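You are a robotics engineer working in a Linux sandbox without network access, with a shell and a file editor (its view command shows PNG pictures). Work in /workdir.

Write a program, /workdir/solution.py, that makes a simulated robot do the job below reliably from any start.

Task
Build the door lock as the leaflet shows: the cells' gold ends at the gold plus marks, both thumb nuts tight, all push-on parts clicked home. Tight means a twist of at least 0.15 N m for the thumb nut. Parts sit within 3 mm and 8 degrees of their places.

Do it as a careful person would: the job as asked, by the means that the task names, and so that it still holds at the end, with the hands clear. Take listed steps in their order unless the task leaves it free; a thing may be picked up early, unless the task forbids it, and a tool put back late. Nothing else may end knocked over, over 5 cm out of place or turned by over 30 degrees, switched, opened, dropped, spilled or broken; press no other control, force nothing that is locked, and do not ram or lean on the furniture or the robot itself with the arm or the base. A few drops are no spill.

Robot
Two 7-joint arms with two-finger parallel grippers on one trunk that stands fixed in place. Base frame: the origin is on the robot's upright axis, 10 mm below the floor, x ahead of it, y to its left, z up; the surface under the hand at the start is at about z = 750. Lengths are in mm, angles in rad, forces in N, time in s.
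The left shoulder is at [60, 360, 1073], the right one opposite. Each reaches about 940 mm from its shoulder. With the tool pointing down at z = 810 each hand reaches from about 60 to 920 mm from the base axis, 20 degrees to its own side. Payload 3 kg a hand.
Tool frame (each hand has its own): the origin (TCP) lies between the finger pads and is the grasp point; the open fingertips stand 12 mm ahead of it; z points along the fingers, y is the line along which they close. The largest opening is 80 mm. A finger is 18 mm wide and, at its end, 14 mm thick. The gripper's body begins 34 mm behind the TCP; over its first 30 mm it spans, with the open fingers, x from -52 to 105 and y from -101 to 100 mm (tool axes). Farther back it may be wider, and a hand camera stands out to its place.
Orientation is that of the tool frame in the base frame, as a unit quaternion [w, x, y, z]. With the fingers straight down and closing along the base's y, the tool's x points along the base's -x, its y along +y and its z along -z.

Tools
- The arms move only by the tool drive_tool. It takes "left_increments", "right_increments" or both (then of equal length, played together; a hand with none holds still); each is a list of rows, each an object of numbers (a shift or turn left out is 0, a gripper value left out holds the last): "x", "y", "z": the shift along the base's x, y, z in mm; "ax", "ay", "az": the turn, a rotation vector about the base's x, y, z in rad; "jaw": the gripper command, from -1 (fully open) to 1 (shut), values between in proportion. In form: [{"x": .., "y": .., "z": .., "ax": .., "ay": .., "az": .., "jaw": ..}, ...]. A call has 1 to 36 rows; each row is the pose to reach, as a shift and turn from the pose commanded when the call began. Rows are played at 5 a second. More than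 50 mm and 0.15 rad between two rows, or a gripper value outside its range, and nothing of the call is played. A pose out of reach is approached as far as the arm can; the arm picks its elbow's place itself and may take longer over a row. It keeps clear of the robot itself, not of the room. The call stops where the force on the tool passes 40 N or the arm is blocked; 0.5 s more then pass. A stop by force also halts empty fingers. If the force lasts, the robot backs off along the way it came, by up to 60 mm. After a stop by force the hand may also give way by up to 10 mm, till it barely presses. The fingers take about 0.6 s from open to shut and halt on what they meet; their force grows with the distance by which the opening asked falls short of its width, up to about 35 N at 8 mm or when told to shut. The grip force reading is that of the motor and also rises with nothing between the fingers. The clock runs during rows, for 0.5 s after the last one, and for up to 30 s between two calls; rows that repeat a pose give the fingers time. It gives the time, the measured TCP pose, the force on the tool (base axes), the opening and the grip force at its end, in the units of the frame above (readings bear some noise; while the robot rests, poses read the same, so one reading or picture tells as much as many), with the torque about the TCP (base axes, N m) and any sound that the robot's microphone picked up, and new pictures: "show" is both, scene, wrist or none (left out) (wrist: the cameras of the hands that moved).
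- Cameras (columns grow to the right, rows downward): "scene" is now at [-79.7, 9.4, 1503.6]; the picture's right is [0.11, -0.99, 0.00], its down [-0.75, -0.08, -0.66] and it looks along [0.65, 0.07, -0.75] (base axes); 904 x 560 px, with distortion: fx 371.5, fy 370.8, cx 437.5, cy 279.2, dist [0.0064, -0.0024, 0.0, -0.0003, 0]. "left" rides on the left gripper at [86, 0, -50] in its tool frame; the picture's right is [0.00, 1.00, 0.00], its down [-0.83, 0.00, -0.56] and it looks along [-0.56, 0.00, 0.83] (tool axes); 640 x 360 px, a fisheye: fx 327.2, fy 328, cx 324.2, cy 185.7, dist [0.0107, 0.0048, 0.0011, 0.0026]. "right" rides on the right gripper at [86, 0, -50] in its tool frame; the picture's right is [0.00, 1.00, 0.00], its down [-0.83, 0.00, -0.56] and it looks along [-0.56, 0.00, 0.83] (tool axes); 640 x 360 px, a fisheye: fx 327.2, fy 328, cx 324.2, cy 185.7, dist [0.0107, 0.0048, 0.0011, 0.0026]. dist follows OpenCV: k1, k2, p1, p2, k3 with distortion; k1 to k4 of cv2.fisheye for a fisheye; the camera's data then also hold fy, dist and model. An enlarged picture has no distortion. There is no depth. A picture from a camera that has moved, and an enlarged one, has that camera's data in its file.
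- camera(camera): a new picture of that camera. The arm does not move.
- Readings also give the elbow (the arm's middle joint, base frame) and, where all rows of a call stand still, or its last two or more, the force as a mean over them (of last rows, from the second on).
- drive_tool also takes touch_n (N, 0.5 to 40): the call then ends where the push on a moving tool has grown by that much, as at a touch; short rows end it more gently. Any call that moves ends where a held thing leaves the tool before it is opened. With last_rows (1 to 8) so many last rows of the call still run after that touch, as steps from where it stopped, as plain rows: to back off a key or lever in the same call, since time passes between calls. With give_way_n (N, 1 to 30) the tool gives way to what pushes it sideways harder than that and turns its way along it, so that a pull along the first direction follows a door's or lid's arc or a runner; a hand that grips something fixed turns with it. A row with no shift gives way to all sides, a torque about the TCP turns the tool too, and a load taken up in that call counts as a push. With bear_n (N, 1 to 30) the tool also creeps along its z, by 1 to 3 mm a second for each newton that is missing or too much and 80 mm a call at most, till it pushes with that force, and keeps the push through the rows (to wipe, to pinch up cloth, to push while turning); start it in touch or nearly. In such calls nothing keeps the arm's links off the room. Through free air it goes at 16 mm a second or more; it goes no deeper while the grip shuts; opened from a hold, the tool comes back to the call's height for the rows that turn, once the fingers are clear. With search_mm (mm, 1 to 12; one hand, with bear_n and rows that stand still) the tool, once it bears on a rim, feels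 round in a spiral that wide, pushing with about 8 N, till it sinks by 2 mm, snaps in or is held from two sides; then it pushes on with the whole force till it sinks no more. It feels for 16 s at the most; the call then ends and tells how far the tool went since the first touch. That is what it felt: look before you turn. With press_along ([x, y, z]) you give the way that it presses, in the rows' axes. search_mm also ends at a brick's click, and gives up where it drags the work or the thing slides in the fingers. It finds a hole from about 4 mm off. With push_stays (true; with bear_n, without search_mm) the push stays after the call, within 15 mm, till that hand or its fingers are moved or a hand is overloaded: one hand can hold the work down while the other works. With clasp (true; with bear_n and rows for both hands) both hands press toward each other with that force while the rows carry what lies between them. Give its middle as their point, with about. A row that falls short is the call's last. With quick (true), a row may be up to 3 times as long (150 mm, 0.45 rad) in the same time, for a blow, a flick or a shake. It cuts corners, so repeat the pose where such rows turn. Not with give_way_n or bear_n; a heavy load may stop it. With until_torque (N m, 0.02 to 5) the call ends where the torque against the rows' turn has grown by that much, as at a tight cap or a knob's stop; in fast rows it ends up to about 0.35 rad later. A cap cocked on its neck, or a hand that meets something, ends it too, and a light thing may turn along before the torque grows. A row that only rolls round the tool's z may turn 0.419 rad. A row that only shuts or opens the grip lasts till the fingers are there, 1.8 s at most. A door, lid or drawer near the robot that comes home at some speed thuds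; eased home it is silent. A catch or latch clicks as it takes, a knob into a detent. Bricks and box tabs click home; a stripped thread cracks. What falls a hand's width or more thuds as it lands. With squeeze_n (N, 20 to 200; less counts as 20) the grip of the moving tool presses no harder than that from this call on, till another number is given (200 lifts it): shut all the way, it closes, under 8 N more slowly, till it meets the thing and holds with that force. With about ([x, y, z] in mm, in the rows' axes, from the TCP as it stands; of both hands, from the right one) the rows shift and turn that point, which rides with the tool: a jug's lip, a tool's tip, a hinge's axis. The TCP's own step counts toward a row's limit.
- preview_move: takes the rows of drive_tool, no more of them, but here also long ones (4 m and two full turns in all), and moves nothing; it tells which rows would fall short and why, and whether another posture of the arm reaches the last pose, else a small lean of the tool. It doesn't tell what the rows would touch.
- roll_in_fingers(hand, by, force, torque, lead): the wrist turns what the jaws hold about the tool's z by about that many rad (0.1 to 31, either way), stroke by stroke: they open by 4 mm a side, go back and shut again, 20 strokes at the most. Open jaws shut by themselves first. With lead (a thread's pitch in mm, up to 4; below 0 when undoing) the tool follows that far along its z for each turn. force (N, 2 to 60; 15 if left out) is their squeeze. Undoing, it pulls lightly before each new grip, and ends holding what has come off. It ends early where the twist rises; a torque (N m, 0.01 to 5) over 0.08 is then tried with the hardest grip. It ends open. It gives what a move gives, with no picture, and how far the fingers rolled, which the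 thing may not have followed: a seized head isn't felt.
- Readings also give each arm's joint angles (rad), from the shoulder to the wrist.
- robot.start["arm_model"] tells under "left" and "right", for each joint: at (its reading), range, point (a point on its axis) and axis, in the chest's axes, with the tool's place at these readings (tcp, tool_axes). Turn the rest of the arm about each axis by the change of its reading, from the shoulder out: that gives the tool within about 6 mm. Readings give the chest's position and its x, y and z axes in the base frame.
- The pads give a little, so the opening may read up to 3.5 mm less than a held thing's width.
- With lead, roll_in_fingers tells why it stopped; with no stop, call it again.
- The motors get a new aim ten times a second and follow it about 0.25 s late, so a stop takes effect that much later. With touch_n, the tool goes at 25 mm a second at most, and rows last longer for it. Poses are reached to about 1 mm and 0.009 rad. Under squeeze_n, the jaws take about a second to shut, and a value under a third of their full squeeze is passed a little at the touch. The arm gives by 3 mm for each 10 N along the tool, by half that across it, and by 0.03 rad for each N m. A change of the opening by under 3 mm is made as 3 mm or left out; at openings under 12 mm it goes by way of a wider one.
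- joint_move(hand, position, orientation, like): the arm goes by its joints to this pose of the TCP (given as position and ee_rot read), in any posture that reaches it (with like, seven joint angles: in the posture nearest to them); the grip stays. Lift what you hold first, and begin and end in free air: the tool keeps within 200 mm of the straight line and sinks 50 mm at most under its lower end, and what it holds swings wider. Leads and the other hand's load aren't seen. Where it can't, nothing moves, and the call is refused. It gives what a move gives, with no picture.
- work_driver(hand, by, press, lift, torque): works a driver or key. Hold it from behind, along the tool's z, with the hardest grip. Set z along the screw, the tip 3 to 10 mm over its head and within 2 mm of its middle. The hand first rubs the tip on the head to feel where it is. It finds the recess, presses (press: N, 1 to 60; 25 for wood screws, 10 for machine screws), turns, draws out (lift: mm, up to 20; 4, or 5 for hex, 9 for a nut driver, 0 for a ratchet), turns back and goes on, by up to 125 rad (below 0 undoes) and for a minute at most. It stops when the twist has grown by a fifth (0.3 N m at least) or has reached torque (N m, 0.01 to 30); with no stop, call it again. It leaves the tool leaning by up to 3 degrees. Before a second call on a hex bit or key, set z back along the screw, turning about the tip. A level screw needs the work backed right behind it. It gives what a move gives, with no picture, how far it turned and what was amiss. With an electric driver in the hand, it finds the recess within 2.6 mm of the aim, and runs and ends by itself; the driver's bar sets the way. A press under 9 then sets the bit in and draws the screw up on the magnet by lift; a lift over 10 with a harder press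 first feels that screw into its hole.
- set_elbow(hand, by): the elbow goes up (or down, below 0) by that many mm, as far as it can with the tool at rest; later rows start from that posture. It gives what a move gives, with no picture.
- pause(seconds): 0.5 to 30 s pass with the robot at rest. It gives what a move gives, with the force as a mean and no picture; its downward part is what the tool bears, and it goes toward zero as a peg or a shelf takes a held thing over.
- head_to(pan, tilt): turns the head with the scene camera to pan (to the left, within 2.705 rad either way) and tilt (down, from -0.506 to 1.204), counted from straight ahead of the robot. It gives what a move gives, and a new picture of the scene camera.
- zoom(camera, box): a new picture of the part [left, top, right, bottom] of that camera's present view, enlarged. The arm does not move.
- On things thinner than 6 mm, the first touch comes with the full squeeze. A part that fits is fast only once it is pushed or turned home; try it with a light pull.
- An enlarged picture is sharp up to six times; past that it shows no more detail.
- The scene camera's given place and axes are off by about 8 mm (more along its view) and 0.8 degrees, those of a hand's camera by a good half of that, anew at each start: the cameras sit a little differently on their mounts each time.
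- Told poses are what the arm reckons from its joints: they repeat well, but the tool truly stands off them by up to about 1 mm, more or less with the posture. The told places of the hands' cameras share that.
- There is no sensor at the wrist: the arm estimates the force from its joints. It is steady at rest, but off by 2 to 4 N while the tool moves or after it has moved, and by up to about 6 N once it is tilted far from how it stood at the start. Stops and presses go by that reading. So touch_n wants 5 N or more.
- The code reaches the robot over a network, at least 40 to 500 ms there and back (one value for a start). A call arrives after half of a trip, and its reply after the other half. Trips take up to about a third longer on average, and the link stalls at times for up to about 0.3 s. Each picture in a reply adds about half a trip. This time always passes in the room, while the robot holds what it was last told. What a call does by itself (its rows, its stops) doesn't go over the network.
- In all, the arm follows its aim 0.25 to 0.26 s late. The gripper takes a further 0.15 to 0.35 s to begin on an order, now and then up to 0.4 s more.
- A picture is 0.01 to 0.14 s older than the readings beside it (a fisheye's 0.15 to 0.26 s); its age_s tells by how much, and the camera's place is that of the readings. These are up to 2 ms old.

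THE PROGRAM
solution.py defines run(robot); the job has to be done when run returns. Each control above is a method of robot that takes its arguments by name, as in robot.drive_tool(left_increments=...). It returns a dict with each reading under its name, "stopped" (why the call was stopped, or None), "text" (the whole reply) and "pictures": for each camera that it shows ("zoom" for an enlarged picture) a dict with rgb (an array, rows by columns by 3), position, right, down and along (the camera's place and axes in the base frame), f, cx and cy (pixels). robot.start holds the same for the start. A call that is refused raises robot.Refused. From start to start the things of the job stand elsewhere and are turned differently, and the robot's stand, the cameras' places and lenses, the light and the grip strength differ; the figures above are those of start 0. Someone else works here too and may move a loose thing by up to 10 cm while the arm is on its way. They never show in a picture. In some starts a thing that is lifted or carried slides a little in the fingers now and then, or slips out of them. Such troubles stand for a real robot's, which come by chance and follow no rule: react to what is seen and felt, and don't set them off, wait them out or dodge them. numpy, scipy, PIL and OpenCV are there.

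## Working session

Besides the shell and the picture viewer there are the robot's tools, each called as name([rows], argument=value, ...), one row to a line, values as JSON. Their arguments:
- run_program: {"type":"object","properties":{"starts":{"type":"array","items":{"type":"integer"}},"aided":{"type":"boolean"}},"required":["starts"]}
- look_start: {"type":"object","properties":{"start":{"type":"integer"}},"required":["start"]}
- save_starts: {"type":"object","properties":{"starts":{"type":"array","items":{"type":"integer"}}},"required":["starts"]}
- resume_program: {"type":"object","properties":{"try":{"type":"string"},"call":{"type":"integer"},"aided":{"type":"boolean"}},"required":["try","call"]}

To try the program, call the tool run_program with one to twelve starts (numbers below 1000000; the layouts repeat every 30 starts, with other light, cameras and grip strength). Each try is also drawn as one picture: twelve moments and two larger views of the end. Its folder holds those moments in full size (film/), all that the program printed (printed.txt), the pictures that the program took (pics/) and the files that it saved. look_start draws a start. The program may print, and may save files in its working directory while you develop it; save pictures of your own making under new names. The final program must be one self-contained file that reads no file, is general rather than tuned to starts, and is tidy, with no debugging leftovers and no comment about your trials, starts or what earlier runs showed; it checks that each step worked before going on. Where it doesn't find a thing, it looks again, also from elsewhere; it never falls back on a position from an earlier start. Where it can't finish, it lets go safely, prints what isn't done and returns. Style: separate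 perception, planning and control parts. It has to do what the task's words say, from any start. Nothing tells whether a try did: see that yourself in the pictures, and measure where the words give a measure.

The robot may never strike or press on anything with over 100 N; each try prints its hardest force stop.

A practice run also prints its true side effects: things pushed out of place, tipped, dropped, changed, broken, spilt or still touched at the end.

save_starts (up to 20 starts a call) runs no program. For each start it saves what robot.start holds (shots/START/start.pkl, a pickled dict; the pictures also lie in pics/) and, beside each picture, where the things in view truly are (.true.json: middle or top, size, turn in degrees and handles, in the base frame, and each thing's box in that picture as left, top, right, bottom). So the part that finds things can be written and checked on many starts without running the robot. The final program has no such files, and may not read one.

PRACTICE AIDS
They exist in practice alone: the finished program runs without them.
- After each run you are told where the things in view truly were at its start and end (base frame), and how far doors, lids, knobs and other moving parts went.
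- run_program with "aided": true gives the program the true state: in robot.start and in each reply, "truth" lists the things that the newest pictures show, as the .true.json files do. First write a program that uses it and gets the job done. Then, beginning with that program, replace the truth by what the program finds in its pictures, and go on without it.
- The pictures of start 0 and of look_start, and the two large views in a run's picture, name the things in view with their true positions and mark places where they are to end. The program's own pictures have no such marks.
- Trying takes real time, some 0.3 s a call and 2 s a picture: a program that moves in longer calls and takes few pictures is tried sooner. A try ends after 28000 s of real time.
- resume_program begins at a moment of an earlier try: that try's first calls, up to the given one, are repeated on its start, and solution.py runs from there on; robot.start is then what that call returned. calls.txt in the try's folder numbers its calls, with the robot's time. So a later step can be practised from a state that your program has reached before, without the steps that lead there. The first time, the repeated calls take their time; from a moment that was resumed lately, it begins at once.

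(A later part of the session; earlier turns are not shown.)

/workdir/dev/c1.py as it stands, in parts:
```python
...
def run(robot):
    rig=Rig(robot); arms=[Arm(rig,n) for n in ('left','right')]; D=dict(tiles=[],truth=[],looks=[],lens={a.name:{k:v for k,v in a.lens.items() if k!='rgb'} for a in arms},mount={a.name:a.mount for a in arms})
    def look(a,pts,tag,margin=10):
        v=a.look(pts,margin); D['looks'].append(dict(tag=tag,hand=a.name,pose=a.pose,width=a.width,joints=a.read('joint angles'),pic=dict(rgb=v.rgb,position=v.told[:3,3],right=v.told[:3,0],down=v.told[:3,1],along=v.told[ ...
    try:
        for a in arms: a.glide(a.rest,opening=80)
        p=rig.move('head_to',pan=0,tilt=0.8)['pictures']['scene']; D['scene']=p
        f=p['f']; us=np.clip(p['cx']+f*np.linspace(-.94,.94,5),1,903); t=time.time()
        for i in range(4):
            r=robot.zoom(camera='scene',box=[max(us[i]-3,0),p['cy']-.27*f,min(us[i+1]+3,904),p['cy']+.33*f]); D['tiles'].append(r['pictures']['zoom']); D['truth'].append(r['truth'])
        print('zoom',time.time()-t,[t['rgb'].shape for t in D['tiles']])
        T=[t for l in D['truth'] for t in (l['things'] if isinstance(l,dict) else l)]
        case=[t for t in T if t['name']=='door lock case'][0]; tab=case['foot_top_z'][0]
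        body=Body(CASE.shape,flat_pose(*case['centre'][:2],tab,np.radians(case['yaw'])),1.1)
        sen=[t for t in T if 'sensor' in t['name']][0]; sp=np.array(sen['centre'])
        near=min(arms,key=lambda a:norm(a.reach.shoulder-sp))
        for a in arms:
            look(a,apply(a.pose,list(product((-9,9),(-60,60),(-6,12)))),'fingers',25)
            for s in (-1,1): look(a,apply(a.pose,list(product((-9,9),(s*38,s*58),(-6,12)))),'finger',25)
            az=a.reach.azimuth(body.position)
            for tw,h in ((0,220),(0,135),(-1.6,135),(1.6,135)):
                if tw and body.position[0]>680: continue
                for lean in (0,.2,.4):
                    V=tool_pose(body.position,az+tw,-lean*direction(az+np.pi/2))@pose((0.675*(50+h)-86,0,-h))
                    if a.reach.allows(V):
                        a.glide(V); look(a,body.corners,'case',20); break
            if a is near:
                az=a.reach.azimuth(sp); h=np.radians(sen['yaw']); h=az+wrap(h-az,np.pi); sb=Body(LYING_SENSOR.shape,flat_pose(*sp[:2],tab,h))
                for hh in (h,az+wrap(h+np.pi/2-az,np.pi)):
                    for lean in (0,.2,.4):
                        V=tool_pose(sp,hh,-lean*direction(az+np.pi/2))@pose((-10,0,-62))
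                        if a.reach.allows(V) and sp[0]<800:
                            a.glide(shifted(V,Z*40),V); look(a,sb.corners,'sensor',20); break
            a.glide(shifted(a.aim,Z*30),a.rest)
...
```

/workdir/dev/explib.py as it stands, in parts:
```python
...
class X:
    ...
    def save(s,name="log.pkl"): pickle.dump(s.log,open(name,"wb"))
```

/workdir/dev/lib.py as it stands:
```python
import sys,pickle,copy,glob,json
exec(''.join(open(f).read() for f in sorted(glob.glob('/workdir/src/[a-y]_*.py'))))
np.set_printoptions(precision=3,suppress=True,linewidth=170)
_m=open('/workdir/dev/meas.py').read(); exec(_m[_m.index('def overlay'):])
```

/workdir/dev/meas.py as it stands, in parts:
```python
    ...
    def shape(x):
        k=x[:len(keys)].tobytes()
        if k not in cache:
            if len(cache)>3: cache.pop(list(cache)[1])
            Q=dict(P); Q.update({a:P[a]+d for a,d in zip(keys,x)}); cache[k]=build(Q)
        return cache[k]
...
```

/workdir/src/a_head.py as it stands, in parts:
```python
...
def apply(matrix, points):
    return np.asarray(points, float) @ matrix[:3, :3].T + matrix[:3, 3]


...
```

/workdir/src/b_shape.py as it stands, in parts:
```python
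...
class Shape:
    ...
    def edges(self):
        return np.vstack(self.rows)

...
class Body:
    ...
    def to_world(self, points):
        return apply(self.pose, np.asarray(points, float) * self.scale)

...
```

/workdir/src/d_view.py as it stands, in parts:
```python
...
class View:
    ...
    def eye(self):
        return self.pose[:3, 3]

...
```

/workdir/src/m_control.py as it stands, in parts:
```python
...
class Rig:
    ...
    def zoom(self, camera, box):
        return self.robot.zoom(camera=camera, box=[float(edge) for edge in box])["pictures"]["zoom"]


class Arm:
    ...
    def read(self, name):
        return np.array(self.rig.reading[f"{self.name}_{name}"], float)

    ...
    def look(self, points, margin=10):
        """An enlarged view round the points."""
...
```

run_program(starts=[0,1], aided=true)

```text
start 0: the program ran to its end; ended at 57 s after 38 calls; force stops 0; side effects: none; picture: runs/022_start0/film.png
truly, at the start (base frame, mm): door lock case middle [573.0, 105.0, 768.0], turned -66.0 degrees; steel deadbolt middle [707.0, 404.0, 759.0], turned 76.0 degrees; black spindle gear middle [807.0, 176.0, 767.0], turned 141.0 degrees; white drive gear middle [685.0, 266.0, 758.0], turned -77.0 degrees; yellow worm gear middle [790.0, 269.0, 758.0], turned -149.0 degrees; green circuit board middle [526.0, 430.0, 755.0], turned 6.0 degrees; gear cover middle [788.0, 0.0, 761.0], turned -114.0 degrees; penlight cell middle [678.0, -182.0, 760.0], turned -92.0 degrees; penlight cell middle [677.0, -214.0, 760.0], turned -92.0 degrees; penlight cell middle [676.0, -246.0, 760.0], turned -92.0 degrees; penlight cell middle [675.0, -278.0, 760.0], turned -92.0 degrees; small motor middle [514.0, 277.0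, 757.0], turned -116.0 degrees; red heat sensor middle [747.0, 346.0, 755.0], turned -23.0 degrees; thumb nut middle [524.0, -30.0, 755.0], turned 90.0 degrees; thumb nut middle [404.0, -231.0, 755.0], turned -156.0 degrees; bronze knob middle [541.0, -398.0, 757.0], turned -139.0 degrees
truly, at the end (base frame, mm): door lock case middle [573.0, 105.0, 768.0], turned -66.0 degrees; steel deadbolt middle [707.0, 404.0, 759.0], turned 76.0 degrees; black spindle gear middle [807.0, 176.0, 767.0], turned 141.0 degrees; white drive gear middle [685.0, 266.0, 758.0], turned -77.0 degrees; yellow worm gear middle [790.0, 269.0, 758.0], turned -149.0 degrees; green circuit board middle [526.0, 430.0, 755.0], turned 6.0 degrees; gear cover middle [788.0, 0.0, 761.0], turned -114.0 degrees; penlight cell middle [678.0, -182.0, 760.0], turned -92.0 degrees; penlight cell middle [677.0, -214.0, 760.0], turned -92.0 degrees; penlight cell middle [676.0, -246.0, 760.0], turned -92.0 degrees; penlight cell middle [675.0, -278.0, 760.0], turned -92.0 degrees; small motor middle [514.0, 277.0, 757.0], turned -116.0 degrees; red heat sensor middle [690.0, 339.0, 755.0], turned -113.0 degrees; thumb nut middle [524.0, -30.0, 755.0], turned 90.0 degrees; thumb nut middle [404.0, -231.0, 755.0], turned -156.0 degrees; bronze knob middle [541.0, -398.0, 757.0], turned -139.0 degrees
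zoom 3.060049057006836 [(564, 904, 3), (564, 904, 3), (564, 904, 3), (564, 904, 3)]

start 1: the program ran to its end; ended at 35 s after 25 calls; force stops 0; side effects: none; picture: runs/022_start1/film.png
truly, at the start (base frame, mm): door lock case middle [714.0, -107.0, 755.0], turned -4.0 degrees; steel deadbolt middle [578.0, 33.0, 745.0], turned -177.0 degrees; black spindle gear middle [453.0, -82.0, 754.0], turned -76.0 degrees; white drive gear middle [792.0, 28.0, 745.0], turned 83.0 degrees; yellow worm gear middle [689.0, 357.0, 745.0], turned -34.0 degrees; green circuit board middle [736.0, 282.0, 742.0], turned -145.0 degrees; gear cover middle [850.0, 166.0, 748.0], turned 13.0 degrees; penlight cell middle [641.0, -210.0, 747.0], turned -91.0 degrees; penlight cell middle [641.0, -244.0, 747.0], turned -91.0 degrees; penlight cell middle [640.0, -278.0, 747.0], turned -91.0 degrees; penlight cell middle [640.0, -312.0, 747.0], turned -91.0 degrees; small motor middle [648.0, 130.0, 743.0], turned 139.0 degrees; red heat sensor middle [835.0, 280.0, 742.0], turned 62.0 degrees; thumb nut middle [499.0, -308.0, 742.0], turned 139.0 degrees; thumb nut middle [582.0, -433.0, 742.0], turned 121.0 degrees; bronze knob middle [583.0, -584.0, 744.0], turned -97.0 degrees
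truly, at the end (base frame, mm): door lock case middle [714.0, -107.0, 755.0], turned -4.0 degrees; steel deadbolt middle [578.0, 33.0, 745.0], turned -177.0 degrees; black spindle gear middle [453.0, -82.0, 754.0], turned -76.0 degrees; white drive gear middle [792.0, 28.0, 745.0], turned 83.0 degrees; yellow worm gear middle [689.0, 357.0, 745.0], turned -34.0 degrees; green circuit board middle [736.0, 282.0, 742.0], turned -145.0 degrees; gear cover middle [850.0, 166.0, 748.0], turned 13.0 degrees; penlight cell middle [641.0, -210.0, 747.0], turned -91.0 degrees; penlight cell middle [641.0, -244.0, 747.0], turned -91.0 degrees; penlight cell middle [640.0, -278.0, 747.0], turned -91.0 degrees; penlight cell middle [640.0, -312.0, 747.0], turned -91.0 degrees; small motor middle [648.0, 130.0, 743.0], turned 139.0 degrees; red heat sensor middle [835.0, 280.0, 742.0], turned 62.0 degrees; thumb nut middle [499.0, -308.0, 742.0], turned 139.0 degrees; thumb nut middle [582.0, -433.0, 742.0], turned 121.0 degrees; bronze knob middle [583.0, -584.0, 744.0], turned -97.0 degrees
zoom 3.674130439758301 [(564, 904, 3), (564, 904, 3), (564, 904, 3), (564, 904, 3)]
```

```bash
cd /workdir; ls -la runs/022* runs/023* | head -40; du -sh runs
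```

```text
runs/022_start0:
total 28248
drwxr-xr-x  4 agent agent     4096 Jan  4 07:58 .
drwxr-xr-x 23 agent agent     4096 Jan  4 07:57 ..
-rw-r--r--  1 agent agent      656 Jan  1  1970 calls.txt
-rw-r--r--  1 agent agent 27320735 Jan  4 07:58 data.pkl
drwxr-xr-x  2 agent agent     4096 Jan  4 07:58 film
-rw-r--r--  1 agent agent  1534145 Jan  1  1970 film.png
drwxr-xr-x  2 agent agent     4096 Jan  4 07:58 pics
-rw-r--r--  1 agent agent       84 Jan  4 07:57 printed.txt
-rw-r--r--  1 agent agent    38873 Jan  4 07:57 solution.py

runs/022_start1:
total 20776
drwxr-xr-x  4 agent agent     4096 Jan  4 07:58 .
drwxr-xr-x 23 agent agent     4096 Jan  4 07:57 ..
-rw-r--r--  1 agent agent      419 Jan  1  1970 calls.txt
-rw-r--r--  1 agent agent 19944007 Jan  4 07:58 data.pkl
drwxr-xr-x  2 agent agent     4096 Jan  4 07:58 film
-rw-r--r--  1 agent agent  1259222 Jan  1  1970 film.png
drwxr-xr-x  2 agent agent     4096 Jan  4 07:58 pics
-rw-r--r--  1 agent agent       84 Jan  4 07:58 printed.txt
-rw-r--r--  1 agent agent    38873 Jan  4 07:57 solution.py
385M	runsls: cannot access 'runs/023*': No such file or directory
```

```bash
cd /workdir && cat > /tmp/v.py <<'E'
exec(open('/workdir/dev/lib.py').read())
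D=pickle.load(open('/workdir/runs/022_start0/data.pkl','rb'))
print([(t['f'],t['cx'],t['cy']) for t in D['tiles']])
print([(l['tag'],l['pic']['rgb'].shape,round(l['pic']['f'])) for l in D['looks']])
print([[t['name'] for t in l] for l in D['truth']])
save([l['pic']['rgb'] for l in D['looks'][:12]],4,size=440)
E
python /tmp/v.py
```

```text
[(940.4, 1112.3, 253.9), (939.0, 672.2, 253.9), (939.0, 231.4, 253.9), (940.1, -209.2, 253.7)]
[('fingers', (640, 640, 3), 345), ('finger', (640, 640, 3), 1022), ('finger', (640, 640, 3), 996), ('case', (640, 640, 3), 598), ('case', (640, 640, 3), 378), ('case', (640, 640, 3), 360), ('case', (640, 640, 3), 363), ('sensor', (640, 640, 3), 2064), ('sensor', (640, 640, 3), 2061), ('fingers', (640, 640, 3), 351), ('finger', (640, 640, 3), 1037), ('finger', (640, 640, 3), 1017), ('case', (640, 640, 3), 595), ('case', (640, 640, 3), 382), ('case', (640, 640, 3), 450), ('case', (640, 640, 3), 443)]
[['door lock case', 'steel deadbolt', 'black spindle gear', 'white drive gear', 'yellow worm gear', 'green circuit board', 'gear cover', 'penlight cell', 'penlight cell', 'penlight cell', 'penlight cell', 'small motor', 'red heat sensor', 'thumb nut', 'thumb nut', 'bronze knob'], ['door lock case', 'steel deadbolt', 'black spindle gear', 'white drive gear', 'yellow worm gear', 'green circuit board', 'gear cover', 'penlight cell', 'penlight cell', 'penlight cell', 'penlight cell', 'small motor', 'red heat sensor', 'thumb nut', 'thumb nut', 'bronze knob'], ['door lock case', 'steel deadbolt', 'black spindle gear', 'white drive gear', 'yellow worm gear', 'green circuit board', 'gear cover', 'penlight cell', 'penlight cell', 'penlight cell', 'penlight cell', 'small motor', 'red heat sensor', 'thumb nut', 'thumb nut', 'bronze knob'], ['door lock case',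 'steel deadbolt', 'black spindle gear', 'white drive gear', 'yellow worm gear', 'green circuit board', 'gear cover', 'penlight cell', 'penlight cell', 'penlight cell', 'penlight cell', 'small motor', 'red heat sensor', 'thumb nut', 'thumb nut', 'bronze knob']]
```

View /tmp/a.png

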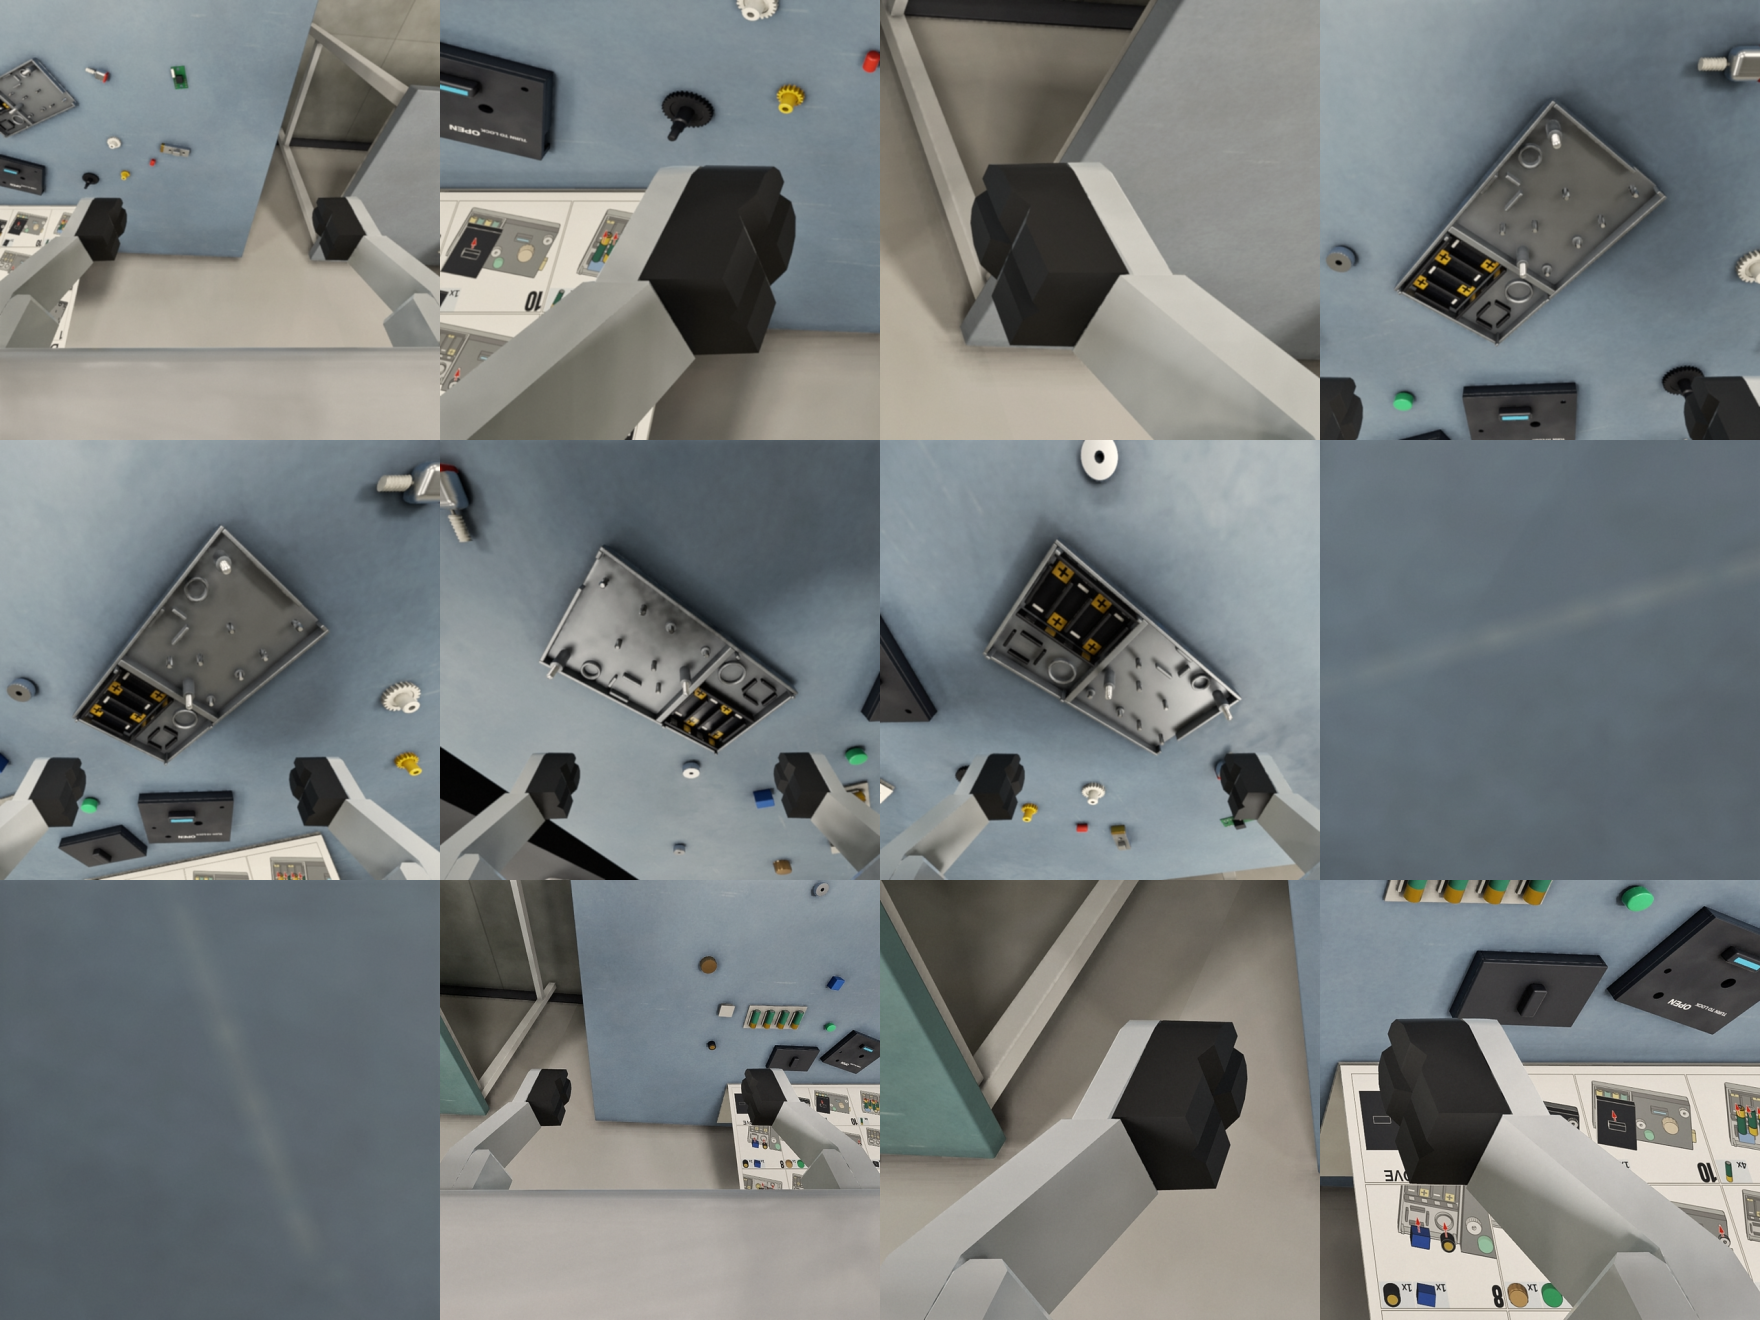

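```bash
cd /workdir
python - <<'E'
s=open('/workdir/dev/c1.py').read()
s=s.replace("""for i in range(4):
            r=robot.zoom(camera='scene',box=[max(us[i]-3,0),p['cy']-.27*f,min(us[i+1]+3,904),p['cy']+.33*f])""","""for i,j in product(range(4),range(2)):
            r=robot.zoom(camera='scene',box=[max(us[i]-3,0),p['cy']+(-.27+.3*j)*f-2,min(us[i+1]+3,904),p['cy']+(.03+.3*j)*f+2])""")
s=s.replace("        print('zoom',time.time()-t,[t['rgb'].shape for t in D['tiles']])\n","")
s=s.replace("""            look(a,apply(a.pose,list(product((-9,9),(-60,60),(-6,12)))),'fingers',25)\n""","")
s=s.replace("np.radians(case['yaw'])),1.1)","np.radians(case['yaw'])),1.0)").replace("look(a,body.corners,'case',20)","look(a,body.to_world(body.shape.edges[:,:3]),'case',5)").replace("(0,135),(-1.6,135),(1.6,135)","(0,120),(-1.6,120),(1.6,120)")
open('/workdir/dev/c1.py','w').write(s)
E
cat src/a_head.py src/b_shape.py src/c_parts.py src/d_view.py src/h_reach.py src/m_control.py dev/c1.py > solution.py
```

```text
(no output)
```

run_program(starts=[0,1,2,3,4,5,6,7,8,9], aided=true)

```text
start 0: the program ran to its end; ended at 59 s after 40 calls; force stops 0; side effects: none; picture: runs/023_start0/film.png
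truly, at the start (base frame, mm): door lock case middle [573.0, 105.0, 768.0], turned -66.0 degrees; steel deadbolt middle [707.0, 404.0, 759.0], turned 76.0 degrees; black spindle gear middle [807.0, 176.0, 767.0], turned 141.0 degrees; white drive gear middle [685.0, 266.0, 758.0], turned -77.0 degrees; yellow worm gear middle [790.0, 269.0, 758.0], turned -149.0 degrees; green circuit board middle [526.0, 430.0, 755.0], turned 6.0 degrees; gear cover middle [788.0, 0.0, 761.0], turned -114.0 degrees; penlight cell middle [678.0, -182.0, 760.0], turned -92.0 degrees; penlight cell middle [677.0, -214.0, 760.0], turned -92.0 degrees; penlight cell middle [676.0, -246.0, 760.0], turned -92.0 degrees; penlight cell middle [675.0, -278.0, 760.0], turned -92.0 degrees; small motor middle [514.0, 277.0, 757.0], turned -116.0 degrees; red heat sensor middle [747.0, 346.0, 755.0], turned -23.0 degrees; thumb nut middle [524.0, -30.0, 755.0], turned 90.0 degrees; thumb nut middle [404.0, -231.0, 755.0], turned -156.0 degrees; bronze knob middle [541.0, -398.0, 757.0], turned -139.0 degrees
truly, at the end (base frame, mm): door lock case middle [573.0, 105.0, 768.0], turned -66.0 degrees; steel deadbolt middle [707.0, 404.0, 759.0], turned 76.0 degrees; black spindle gear middle [807.0, 176.0, 767.0], turned 141.0 degrees; white drive gear middle [685.0, 266.0, 758.0], turned -77.0 degrees; yellow worm gear middle [790.0, 269.0, 758.0], turned -149.0 degrees; green circuit board middle [526.0, 430.0, 755.0], turned 6.0 degrees; gear cover middle [788.0, 0.0, 761.0], turned -114.0 degrees; penlight cell middle [678.0, -182.0, 760.0], turned -92.0 degrees; penlight cell middle [677.0, -214.0, 760.0], turned -92.0 degrees; penlight cell middle [676.0, -246.0, 760.0], turned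 -92.0 degrees; penlight cell middle [675.0, -278.0, 760.0], turned -92.0 degrees; small motor middle [514.0, 277.0, 757.0], turned -116.0 degrees; red heat sensor middle [696.0, 315.0, 755.0], turned -93.0 degrees; thumb nut middle [524.0, -30.0, 755.0], turned 90.0 degrees; thumb nut middle [404.0, -231.0, 755.0], turned -156.0 degrees; bronze knob middle [541.0, -398.0, 757.0], turned -139.0 degrees

start 1: the program ran to its end; ended at 37 s after 27 calls; force stops 0; side effects: none; picture: runs/023_start1/film.png
truly, at the start (base frame, mm): door lock case middle [714.0, -107.0, 755.0], turned -4.0 degrees; steel deadbolt middle [578.0, 33.0, 745.0], turned -177.0 degrees; black spindle gear middle [453.0, -82.0, 754.0], turned -76.0 degrees; white drive gear middle [792.0, 28.0, 745.0], turned 83.0 degrees; yellow worm gear middle [689.0, 357.0, 745.0], turned -34.0 degrees; green circuit board middle [736.0, 282.0, 742.0], turned -145.0 degrees; gear cover middle [850.0, 166.0, 748.0], turned 13.0 degrees; penlight cell middle [641.0, -210.0, 747.0], turned -91.0 degrees; penlight cell middle [641.0, -244.0, 747.0], turned -91.0 degrees; penlight cell middle [640.0, -278.0, 747.0], turned -91.0 degrees; penlight cell middle [640.0, -312.0, 747.0], turned -91.0 degrees; small motor middle [648.0, 130.0, 743.0], turned 139.0 degrees; red heat sensor middle [835.0, 280.0, 742.0], turned 62.0 degrees; thumb nut middle [499.0, -308.0, 742.0], turned 139.0 degrees; thumb nut middle [582.0, -433.0, 742.0], turned 121.0 degrees; bronze knob middle [583.0, -584.0, 744.0], turned -97.0 degrees
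truly, at the end (base frame, mm): door lock case middle [714.0, -107.0, 755.0], turned -4.0 degrees; steel deadbolt middle [578.0, 33.0, 745.0], turned -177.0 degrees; black spindle gear middle [453.0, -82.0, 754.0], turned -76.0 degrees; white drive gear middle [792.0, 28.0, 745.0], turned 83.0 degrees; yellow worm gear middle [689.0, 357.0, 745.0], turned -34.0 degrees; green circuit board middle [736.0, 282.0, 742.0], turned -145.0 degrees; gear cover middle [850.0, 166.0, 748.0], turned 13.0 degrees; penlight cell middle [641.0, -210.0, 747.0], turned -91.0 degrees; penlight cell middle [641.0, -244.0, 747.0], turned -91.0 degrees; penlight cell middle [640.0, -278.0, 747.0], turned -91.0 degrees; penlight cell middle [640.0, -312.0, 747.0], turned -91.0 degrees; small motor middle [648.0, 130.0, 743.0], turned 139.0 degrees; red heat sensor middle [835.0, 280.0, 742.0], turned 62.0 degrees; thumb nut middle [499.0, -308.0, 742.0], turned 139.0 degrees; thumb nut middle [582.0, -433.0, 742.0], turned 121.0 degrees; bronze knob middle [583.0, -584.0, 744.0], turned -97.0 degrees

start 2: the program ran to its end; ended at 38 s after 31 calls; force stops 0; side effects: none; picture: runs/023_start2/film.png
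truly, at the start (base frame, mm): door lock case middle [731.0, 100.0, 762.0], turned -84.0 degrees; steel deadbolt middle [570.0, 324.0, 752.0], turned 121.0 degrees; black spindle gear middle [861.0, 55.0, 761.0], turned 128.0 degrees; white drive gear middle [560.0, 165.0, 752.0], turned -130.0 degrees; yellow worm gear middle [828.0, 456.0, 752.0], turned 89.0 degrees; green circuit board middle [749.0, 541.0, 748.0], turned 16.0 degrees; gear cover middle [732.0, 363.0, 755.0], turned -106.0 degrees; penlight cell middle [644.0, -72.0, 753.0], turned -66.0 degrees; penlight cell middle [656.0, -101.0, 753.0], turned -66.0 degrees; penlight cell middle [669.0, -129.0, 753.0], turned -66.0 degrees; penlight cell middle [681.0, -158.0, 753.0], turned -66.0 degrees; small motor middle [530.0, 559.0, 750.0], turned 108.0 degrees; red heat sensor middle [561.0, 258.0, 748.0], turned 32.0 degrees; thumb nut middle [499.0, -63.0, 748.0], turned 137.0 degrees; thumb nut middle [560.0, -259.0, 748.0], turned 159.0 degrees; bronze knob middle [610.0, 55.0, 750.0], turned -79.0 degrees
truly, at the end (base frame, mm): door lock case middle [731.0, 100.0, 762.0], turned -84.0 degrees; steel deadbolt middle [570.0, 324.0, 752.0], turned 121.0 degrees; black spindle gear middle [861.0, 55.0, 761.0], turned 128.0 degrees; white drive gear middle [560.0, 165.0, 752.0], turned -130.0 degrees; yellow worm gear middle [828.0, 456.0, 752.0], turned 89.0 degrees; green circuit board middle [749.0, 541.0, 748.0], turned 16.0 degrees; gear cover middle [732.0, 363.0, 755.0], turned -106.0 degrees; penlight cell middle [644.0, -72.0, 753.0], turned -66.0 degrees; penlight cell middle [656.0, -101.0, 753.0], turned -66.0 degrees; penlight cell middle [669.0, -129.0, 753.0], turned -66.0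 degrees; penlight cell middle [681.0, -158.0, 753.0], turned -66.0 degrees; small motor middle [530.0, 559.0, 750.0], turned 108.0 degrees; red heat sensor middle [561.0, 258.0, 748.0], turned 32.0 degrees; thumb nut middle [499.0, -63.0, 748.0], turned 137.0 degrees; thumb nut middle [560.0, -259.0, 748.0], turned 159.0 degrees; bronze knob middle [610.0, 55.0, 750.0], turned -79.0 degrees

start 3: the program ran to its end; ended at 55 s after 40 calls; force stops 0; side effects: none; picture: runs/023_start3/film.png
truly, at the start (base frame, mm): door lock case middle [639.0, 54.0, 761.0], turned -170.0 degrees; steel deadbolt middle [807.0, 178.0, 751.0], turned 115.0 degrees; black spindle gear middle [720.0, 517.0, 760.0], turned -140.0 degrees; white drive gear middle [882.0, 178.0, 750.0], turned -112.0 degrees; yellow worm gear middle [710.0, 215.0, 750.0], turned -9.0 degrees; green circuit board middle [622.0, 312.0, 747.0], turned -61.0 degrees; gear cover middle [489.0, 404.0, 753.0], turned 4.0 degrees; penlight cell middle [703.0, -108.0, 752.0], turned -68.0 degrees; penlight cell middle [715.0, -139.0, 752.0], turned -68.0 degrees; penlight cell middle [728.0, -171.0, 752.0], turned -68.0 degrees; penlight cell middle [740.0, -202.0, 752.0], turned -68.0 degrees; small motor middle [816.0, 286.0, 749.0], turned -145.0 degrees; red heat sensor middle [667.0, 384.0, 747.0], turned -92.0 degrees; thumb nut middle [589.0, -128.0, 747.0], turned -178.0 degrees; thumb nut middle [517.0, -169.0, 747.0], turned 39.0 degrees; bronze knob middle [910.0, -144.0, 749.0], turned 166.0 degrees
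truly, at the end (base frame, mm): door lock case middle [639.0, 54.0, 761.0], turned -170.0 degrees; steel deadbolt middle [807.0, 178.0, 751.0], turned 115.0 degrees; black spindle gear middle [720.0, 517.0, 760.0], turned -140.0 degrees; white drive gear middle [882.0, 178.0, 750.0], turned -112.0 degrees; yellow worm gear middle [710.0, 215.0, 750.0], turned -9.0 degrees; green circuit board middle [622.0, 312.0, 747.0], turned -61.0 degrees; gear cover middle [489.0, 404.0, 753.0], turned 4.0 degrees; penlight cell middle [703.0, -108.0, 752.0], turned -68.0 degrees; penlight cell middle [715.0, -139.0, 752.0], turned -68.0 degrees; penlight cell middle [728.0, -171.0, 752.0], turned -68.0 degrees; penlight cell middle [740.0, -202.0, 752.0], turned -68.0 degrees; small motor middle [816.0, 286.0, 749.0], turned -145.0 degrees; red heat sensor middle [726.0, 341.0, 747.0], turned -175.0 degrees; thumb nut middle [589.0, -128.0, 747.0], turned -178.0 degrees; thumb nut middle [517.0, -169.0, 747.0], turned 39.0 degrees; bronze knob middle [910.0, -144.0, 749.0], turned 166.0 degrees

start 4: the program ran to its end; ended at 54 s after 40 calls; force stops 0; side effects: none; picture: runs/023_start4/film.png
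truly, at the start (base frame, mm): door lock case middle [603.0, -144.0, 751.0], turned -11.0 degrees; steel deadbolt middle [539.0, -268.0, 740.0], turned -45.0 degrees; black spindle gear middle [874.0, 303.0, 749.0], turned 172.0 degrees; white drive gear middle [518.0, 8.0, 740.0], turned -88.0 degrees; yellow worm gear middle [513.0, 177.0, 740.0], turned -71.0 degrees; green circuit board middle [735.0, -21.0, 737.0], turned 179.0 degrees; gear cover middle [809.0, 75.0, 743.0], turned 87.0 degrees; penlight cell middle [636.0, -273.0, 742.0], turned -90.0 degrees; penlight cell middle [636.0, -304.0, 742.0], turned -90.0 degrees; penlight cell middle [635.0, -335.0, 742.0], turned -90.0 degrees; penlight cell middle [635.0, -366.0, 742.0], turned -90.0 degrees; small motor middle [578.0, 67.0, 738.0], turned -47.0 degrees; red heat sensor middle [540.0, 123.0, 736.0], turned -36.0 degrees; thumb nut middle [460.0, -237.0, 736.0], turned -106.0 degrees; thumb nut middle [393.0, -307.0, 736.0], turned -39.0 degrees; bronze knob middle [573.0, -546.0, 739.0], turned 59.0 degrees
truly, at the end (base frame, mm): door lock case middle [603.0, -144.0, 751.0], turned -11.0 degrees; steel deadbolt middle [539.0, -268.0, 740.0], turned -45.0 degrees; black spindle gear middle [874.0, 303.0, 749.0], turned 172.0 degrees; white drive gear middle [518.0, 8.0, 740.0], turned -88.0 degrees; yellow worm gear middle [513.0, 177.0, 740.0], turned -71.0 degrees; green circuit board middle [735.0, -21.0, 737.0], turned 179.0 degrees; gear cover middle [809.0, 75.0, 743.0], turned 87.0 degrees; penlight cell middle [636.0, -273.0, 742.0], turned -90.0 degrees; penlight cell middle [636.0, -304.0, 742.0], turned -90.0 degrees; penlight cell middle [635.0, -335.0, 742.0], turned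 -90.0 degrees; penlight cell middle [635.0, -366.0, 742.0], turned -90.0 degrees; small motor middle [578.0, 67.0, 738.0], turned -47.0 degrees; red heat sensor middle [540.0, 123.0, 736.0], turned -36.0 degrees; thumb nut middle [460.0, -237.0, 736.0], turned -106.0 degrees; thumb nut middle [393.0, -307.0, 736.0], turned -39.0 degrees; bronze knob middle [573.0, -546.0, 739.0], turned 59.0 degrees

start 5: the program ran to its end; ended at 49 s after 30 calls; force stops 0; side effects: none; picture: runs/023_start5/film.png
truly, at the start (base frame, mm): door lock case middle [755.0, -8.0, 770.0], turned -1.0 degrees; steel deadbolt middle [661.0, 185.0, 760.0], turned 134.0 degrees; black spindle gear middle [464.0, 480.0, 769.0], turned 148.0 degrees; white drive gear middle [633.0, 269.0, 759.0], turned 44.0 degrees; yellow worm gear middle [807.0, 169.0, 759.0], turned -114.0 degrees; green circuit board middle [460.0, 106.0, 756.0], turned -85.0 degrees; gear cover middle [816.0, 408.0, 763.0], turned 55.0 degrees; penlight cell middle [720.0, -154.0, 761.0], turned -91.0 degrees; penlight cell middle [719.0, -188.0, 761.0], turned -91.0 degrees; penlight cell middle [719.0, -223.0, 761.0], turned -91.0 degrees; penlight cell middle [718.0, -258.0, 761.0], turned -91.0 degrees; small motor middle [819.0, 109.0, 758.0], turned 149.0 degrees; red heat sensor middle [497.0, 407.0, 756.0], turned -109.0 degrees; thumb nut middle [493.0, -45.0, 756.0], turned -2.0 degrees; thumb nut middle [482.0, -103.0, 756.0], turned 16.0 degrees; bronze knob middle [548.0, -458.0, 758.0], turned 167.0 degrees
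truly, at the end (base frame, mm): door lock case middle [755.0, -8.0, 770.0], turned -1.0 degrees; steel deadbolt middle [661.0, 185.0, 760.0], turned 134.0 degrees; black spindle gear middle [464.0, 480.0, 769.0], turned 148.0 degrees; white drive gear middle [633.0, 269.0, 759.0], turned 44.0 degrees; yellow worm gear middle [807.0, 169.0, 759.0], turned -114.0 degrees; green circuit board middle [460.0, 106.0, 756.0], turned -85.0 degrees; gear cover middle [816.0, 408.0, 763.0], turned 55.0 degrees; penlight cell middle [720.0, -154.0, 761.0], turned -91.0 degrees; penlight cell middle [719.0, -188.0, 761.0], turned -91.0 degrees; penlight cell middle [719.0, -223.0, 761.0], turned -91.0 degrees; penlight cell middle [718.0, -258.0, 761.0], turned -91.0 degrees; small motor middle [819.0, 109.0, 758.0], turned 149.0 degrees; red heat sensor middle [497.0, 407.0, 756.0], turned -109.0 degrees; thumb nut middle [493.0, -45.0, 756.0], turned -2.0 degrees; thumb nut middle [482.0, -103.0, 756.0], turned 16.0 degrees; bronze knob middle [548.0, -458.0, 758.0], turned 167.0 degrees

start 6: the program ran to its end; ended at 51 s after 32 calls; force stops 0; side effects: none; picture: runs/023_start6/film.png
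truly, at the start (base frame, mm): door lock case middle [781.0, 172.0, 756.0], turned 163.0 degrees; steel deadbolt middle [800.0, 519.0, 746.0], turned 40.0 degrees; black spindle gear middle [590.0, -46.0, 755.0], turned -96.0 degrees; white drive gear middle [506.0, 133.0, 745.0], turned -170.0 degrees; yellow worm gear middle [608.0, 432.0, 745.0], turned 147.0 degrees; green circuit board middle [663.0, 618.0, 742.0], turned -116.0 degrees; gear cover middle [792.0, 379.0, 749.0], turned -58.0 degrees; penlight cell middle [753.0, -54.0, 746.0], turned -81.0 degrees; penlight cell middle [758.0, -86.0, 746.0], turned -81.0 degrees; penlight cell middle [763.0, -119.0, 746.0], turned -81.0 degrees; penlight cell middle [768.0, -151.0, 746.0], turned -81.0 degrees; small motor middle [629.0, 364.0, 743.0], turned 1.0 degrees; red heat sensor middle [500.0, 242.0, 742.0], turned -97.0 degrees; thumb nut middle [799.0, 13.0, 742.0], turned 120.0 degrees; thumb nut middle [685.0, -53.0, 742.0], turned 158.0 degrees; bronze knob middle [568.0, 122.0, 744.0], turned -112.0 degrees
truly, at the end (base frame, mm): door lock case middle [781.0, 172.0, 756.0], turned 163.0 degrees; steel deadbolt middle [800.0, 519.0, 746.0], turned 40.0 degrees; black spindle gear middle [590.0, -46.0, 755.0], turned -96.0 degrees; white drive gear middle [506.0, 133.0, 745.0], turned -170.0 degrees; yellow worm gear middle [608.0, 432.0, 745.0], turned 147.0 degrees; green circuit board middle [663.0, 618.0, 742.0], turned -116.0 degrees; gear cover middle [792.0, 379.0, 749.0], turned -58.0 degrees; penlight cell middle [753.0, -54.0, 746.0], turned -81.0 degrees; penlight cell middle [758.0, -86.0, 746.0], turned -81.0 degrees; penlight cell middle [763.0, -119.0, 746.0], turned -81.0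 degrees; penlight cell middle [768.0, -151.0, 746.0], turned -81.0 degrees; small motor middle [629.0, 364.0, 743.0], turned 1.0 degrees; red heat sensor middle [500.0, 242.0, 742.0], turned -97.0 degrees; thumb nut middle [799.0, 13.0, 742.0], turned 120.0 degrees; thumb nut middle [685.0, -53.0, 742.0], turned 158.0 degrees; bronze knob middle [568.0, 122.0, 744.0], turned -112.0 degrees

start 7: the program ran to its end; ended at 42 s after 31 calls; force stops 0; side effects: none; picture: runs/023_start7/film.png
truly, at the start (base frame, mm): door lock case middle [735.0, 182.0, 756.0], turned 6.0 degrees; steel deadbolt middle [511.0, 246.0, 745.0], turned -22.0 degrees; black spindle gear middle [828.0, 455.0, 755.0], turned 138.0 degrees; white drive gear middle [790.0, 293.0, 745.0], turned -119.0 degrees; yellow worm gear middle [569.0, 133.0, 745.0], turned -54.0 degrees; green circuit board middle [629.0, 559.0, 742.0], turned -98.0 degrees; gear cover middle [684.0, 422.0, 748.0], turned 70.0 degrees; penlight cell middle [750.0, 23.0, 747.0], turned -104.0 degrees; penlight cell middle [743.0, -7.0, 747.0], turned -104.0 degrees; penlight cell middle [735.0, -37.0, 747.0], turned -104.0 degrees; penlight cell middle [727.0, -67.0, 747.0], turned -104.0 degrees; small motor middle [467.0, 582.0, 743.0], turned 155.0 degrees; red heat sensor middle [415.0, 260.0, 742.0], turned 55.0 degrees; thumb nut middle [465.0, 25.0, 742.0], turned 102.0 degrees; thumb nut middle [463.0, -71.0, 742.0], turned -25.0 degrees; bronze knob middle [519.0, 46.0, 744.0], turned 177.0 degrees
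truly, at the end (base frame, mm): door lock case middle [735.0, 182.0, 756.0], turned 6.0 degrees; steel deadbolt middle [511.0, 246.0, 745.0], turned -22.0 degrees; black spindle gear middle [828.0, 455.0, 755.0], turned 138.0 degrees; white drive gear middle [790.0, 293.0, 745.0], turned -119.0 degrees; yellow worm gear middle [569.0, 133.0, 745.0], turned -54.0 degrees; green circuit board middle [629.0, 559.0, 742.0], turned -98.0 degrees; gear cover middle [684.0, 422.0, 748.0], turned 70.0 degrees; penlight cell middle [750.0, 23.0, 747.0], turned -104.0 degrees; penlight cell middle [743.0, -7.0, 747.0], turned -104.0 degrees; penlight cell middle [735.0, -37.0, 747.0], turned -104.0 degrees; penlight cell middle [727.0, -67.0, 747.0], turned -104.0 degrees; small motor middle [467.0, 582.0, 743.0], turned 155.0 degrees; red heat sensor middle [415.0, 260.0, 742.0], turned 55.0 degrees; thumb nut middle [465.0, 25.0, 742.0], turned 102.0 degrees; thumb nut middle [463.0, -71.0, 742.0], turned -25.0 degrees; bronze knob middle [519.0, 46.0, 744.0], turned 177.0 degrees

start 8: the program ran to its end; ended at 31 s after 27 calls; force stops 0; side effects: none; picture: runs/023_start8/film.png
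truly, at the start (base frame, mm): door lock case middle [688.0, 147.0, 754.0], turned -4.0 degrees; steel deadbolt middle [527.0, 243.0, 743.0], turned 101.0 degrees; black spindle gear middle [688.0, 453.0, 753.0], turned -63.0 degrees; white drive gear middle [851.0, 192.0, 743.0], turned 93.0 degrees; yellow worm gear middle [905.0, 361.0, 743.0], turned -97.0 degrees; green circuit board middle [589.0, 484.0, 740.0], turned 97.0 degrees; gear cover middle [717.0, 318.0, 746.0], turned -96.0 degrees; penlight cell middle [606.0, -98.0, 744.0], turned -82.0 degrees; penlight cell middle [610.0, -129.0, 744.0], turned -82.0 degrees; penlight cell middle [614.0, -160.0, 744.0], turned -82.0 degrees; penlight cell middle [619.0, -190.0, 744.0], turned -82.0 degrees; small motor middle [525.0, 141.0, 741.0], turned -2.0 degrees; red heat sensor middle [864.0, 339.0, 739.0], turned -80.0 degrees; thumb nut middle [497.0, 22.0, 739.0], turned 152.0 degrees; thumb nut middle [495.0, -158.0, 739.0], turned 22.0 degrees; bronze knob middle [720.0, -8.0, 742.0], turned 35.0 degrees
truly, at the end (base frame, mm): door lock case middle [688.0, 147.0, 754.0], turned -4.0 degrees; steel deadbolt middle [527.0, 243.0, 743.0], turned 101.0 degrees; black spindle gear middle [688.0, 453.0, 753.0], turned -63.0 degrees; white drive gear middle [851.0, 192.0, 743.0], turned 93.0 degrees; yellow worm gear middle [905.0, 361.0, 743.0], turned -97.0 degrees; green circuit board middle [589.0, 484.0, 740.0], turned 97.0 degrees; gear cover middle [717.0, 318.0, 746.0], turned -96.0 degrees; penlight cell middle [606.0, -98.0, 744.0], turned -82.0 degrees; penlight cell middle [610.0, -129.0, 744.0], turned -82.0 degrees; penlight cell middle [614.0, -160.0, 744.0], turned -82.0 degrees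; penlight cell middle [619.0, -190.0, 744.0], turned -82.0 degrees; small motor middle [525.0, 141.0, 741.0], turned -2.0 degrees; red heat sensor middle [864.0, 339.0, 739.0], turned -80.0 degrees; thumb nut middle [497.0, 22.0, 739.0], turned 152.0 degrees; thumb nut middle [495.0, -158.0, 739.0], turned 22.0 degrees; bronze knob middle [720.0, -8.0, 742.0], turned 35.0 degrees

start 9: the program ran to its end; ended at 59 s after 39 calls; force stops 0; side effects: none; picture: runs/023_start9/film.png
truly, at the start (base frame, mm): door lock case middle [443.0, -41.0, 764.0], turned -141.0 degrees; steel deadbolt middle [899.0, 309.0, 754.0], turned 136.0 degrees; black spindle gear middle [602.0, 135.0, 762.0], turned 2.0 degrees; white drive gear middle [793.0, 47.0, 753.0], turned 118.0 degrees; yellow worm gear middle [780.0, -44.0, 753.0], turned -3.0 degrees; green circuit board middle [595.0, 410.0, 750.0], turned 62.0 degrees; gear cover middle [711.0, 289.0, 756.0], turned 174.0 degrees; penlight cell middle [713.0, -164.0, 755.0], turned -101.0 degrees; penlight cell middle [707.0, -197.0, 755.0], turned -101.0 degrees; penlight cell middle [700.0, -230.0, 755.0], turned -101.0 degrees; penlight cell middle [694.0, -263.0, 755.0], turned -101.0 degrees; small motor middle [511.0, 119.0, 752.0], turned -105.0 degrees; red heat sensor middle [528.0, 223.0, 750.0], turned -37.0 degrees; thumb nut middle [560.0, -171.0, 750.0], turned 174.0 degrees; thumb nut middle [592.0, -268.0, 750.0], turned -48.0 degrees; bronze knob middle [823.0, -170.0, 752.0], turned 145.0 degrees
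truly, at the end (base frame, mm): door lock case middle [443.0, -41.0, 764.0], turned -141.0 degrees; steel deadbolt middle [899.0, 309.0, 754.0], turned 136.0 degrees; black spindle gear middle [602.0, 135.0, 762.0], turned 2.0 degrees; white drive gear middle [793.0, 47.0, 753.0], turned 118.0 degrees; yellow worm gear middle [780.0, -44.0, 753.0], turned -3.0 degrees; green circuit board middle [595.0, 410.0, 750.0], turned 62.0 degrees; gear cover middle [711.0, 289.0, 756.0], turned 174.0 degrees; penlight cell middle [713.0, -164.0, 755.0], turned -101.0 degrees; penlight cell middle [707.0, -197.0, 755.0], turned -101.0 degrees; penlight cell middle [700.0, -230.0, 755.0], turned -101.0 degrees; penlight cell middle [694.0, -263.0, 755.0], turned -101.0 degrees; small motor middle [511.0, 119.0, 752.0], turned -105.0 degrees; red heat sensor middle [528.0, 223.0, 750.0], turned -37.0 degrees; thumb nut middle [560.0, -171.0, 750.0], turned 174.0 degrees; thumb nut middle [592.0, -268.0, 750.0], turned -48.0 degrees; bronze knob middle [823.0, -170.0, 752.0], turned 145.0 degrees
```

```bash
cd /workdir && cat > src/e_survey.py <<'E'
def stitch(pictures):
    """Joins enlarged pictures of one camera into one picture."""
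    focal = pictures[0]["f"]
    spans = [(np.array([(0, 0), p["rgb"].shape[1::-1]]) - (p["cx"], p["cy"])) * focal / p["f"] for p in pictures]
    low, high = np.min(spans, axis=(0, 1)), np.max(spans, axis=(0, 1))
    size = tuple(int(length) for length in high - low)
    rgb = np.zeros((size[1], size[0], 3), np.uint8)
    for picture, span in zip(pictures, spans):
        matrix = np.c_[np.eye(2) * focal / picture["f"], span[0] - low]
        cv2.warpAffine(picture["rgb"], matrix, size, rgb, borderMode=cv2.BORDER_TRANSPARENT)
    return dict(pictures[0], rgb=rgb, cx=-low[0], cy=-low[1])


E
cat > /tmp/v.py <<'E'
exec(open('/workdir/dev/lib.py').read())
ims=[]
for s in (1,4,6):
    D=pickle.load(open(f'/workdir/runs/023_start{s}/data.pkl','rb'))
    p=stitch(D['tiles']); print(p['rgb'].shape,p['f']); ims.append(p['rgb'])
save(ims,1,size=1900)
E
python /tmp/v.py
```

```text
(1110, 3458, 3) 1816.8
(1108, 3450, 3) 1812.0
(1111, 3463, 3) 1820.7
```

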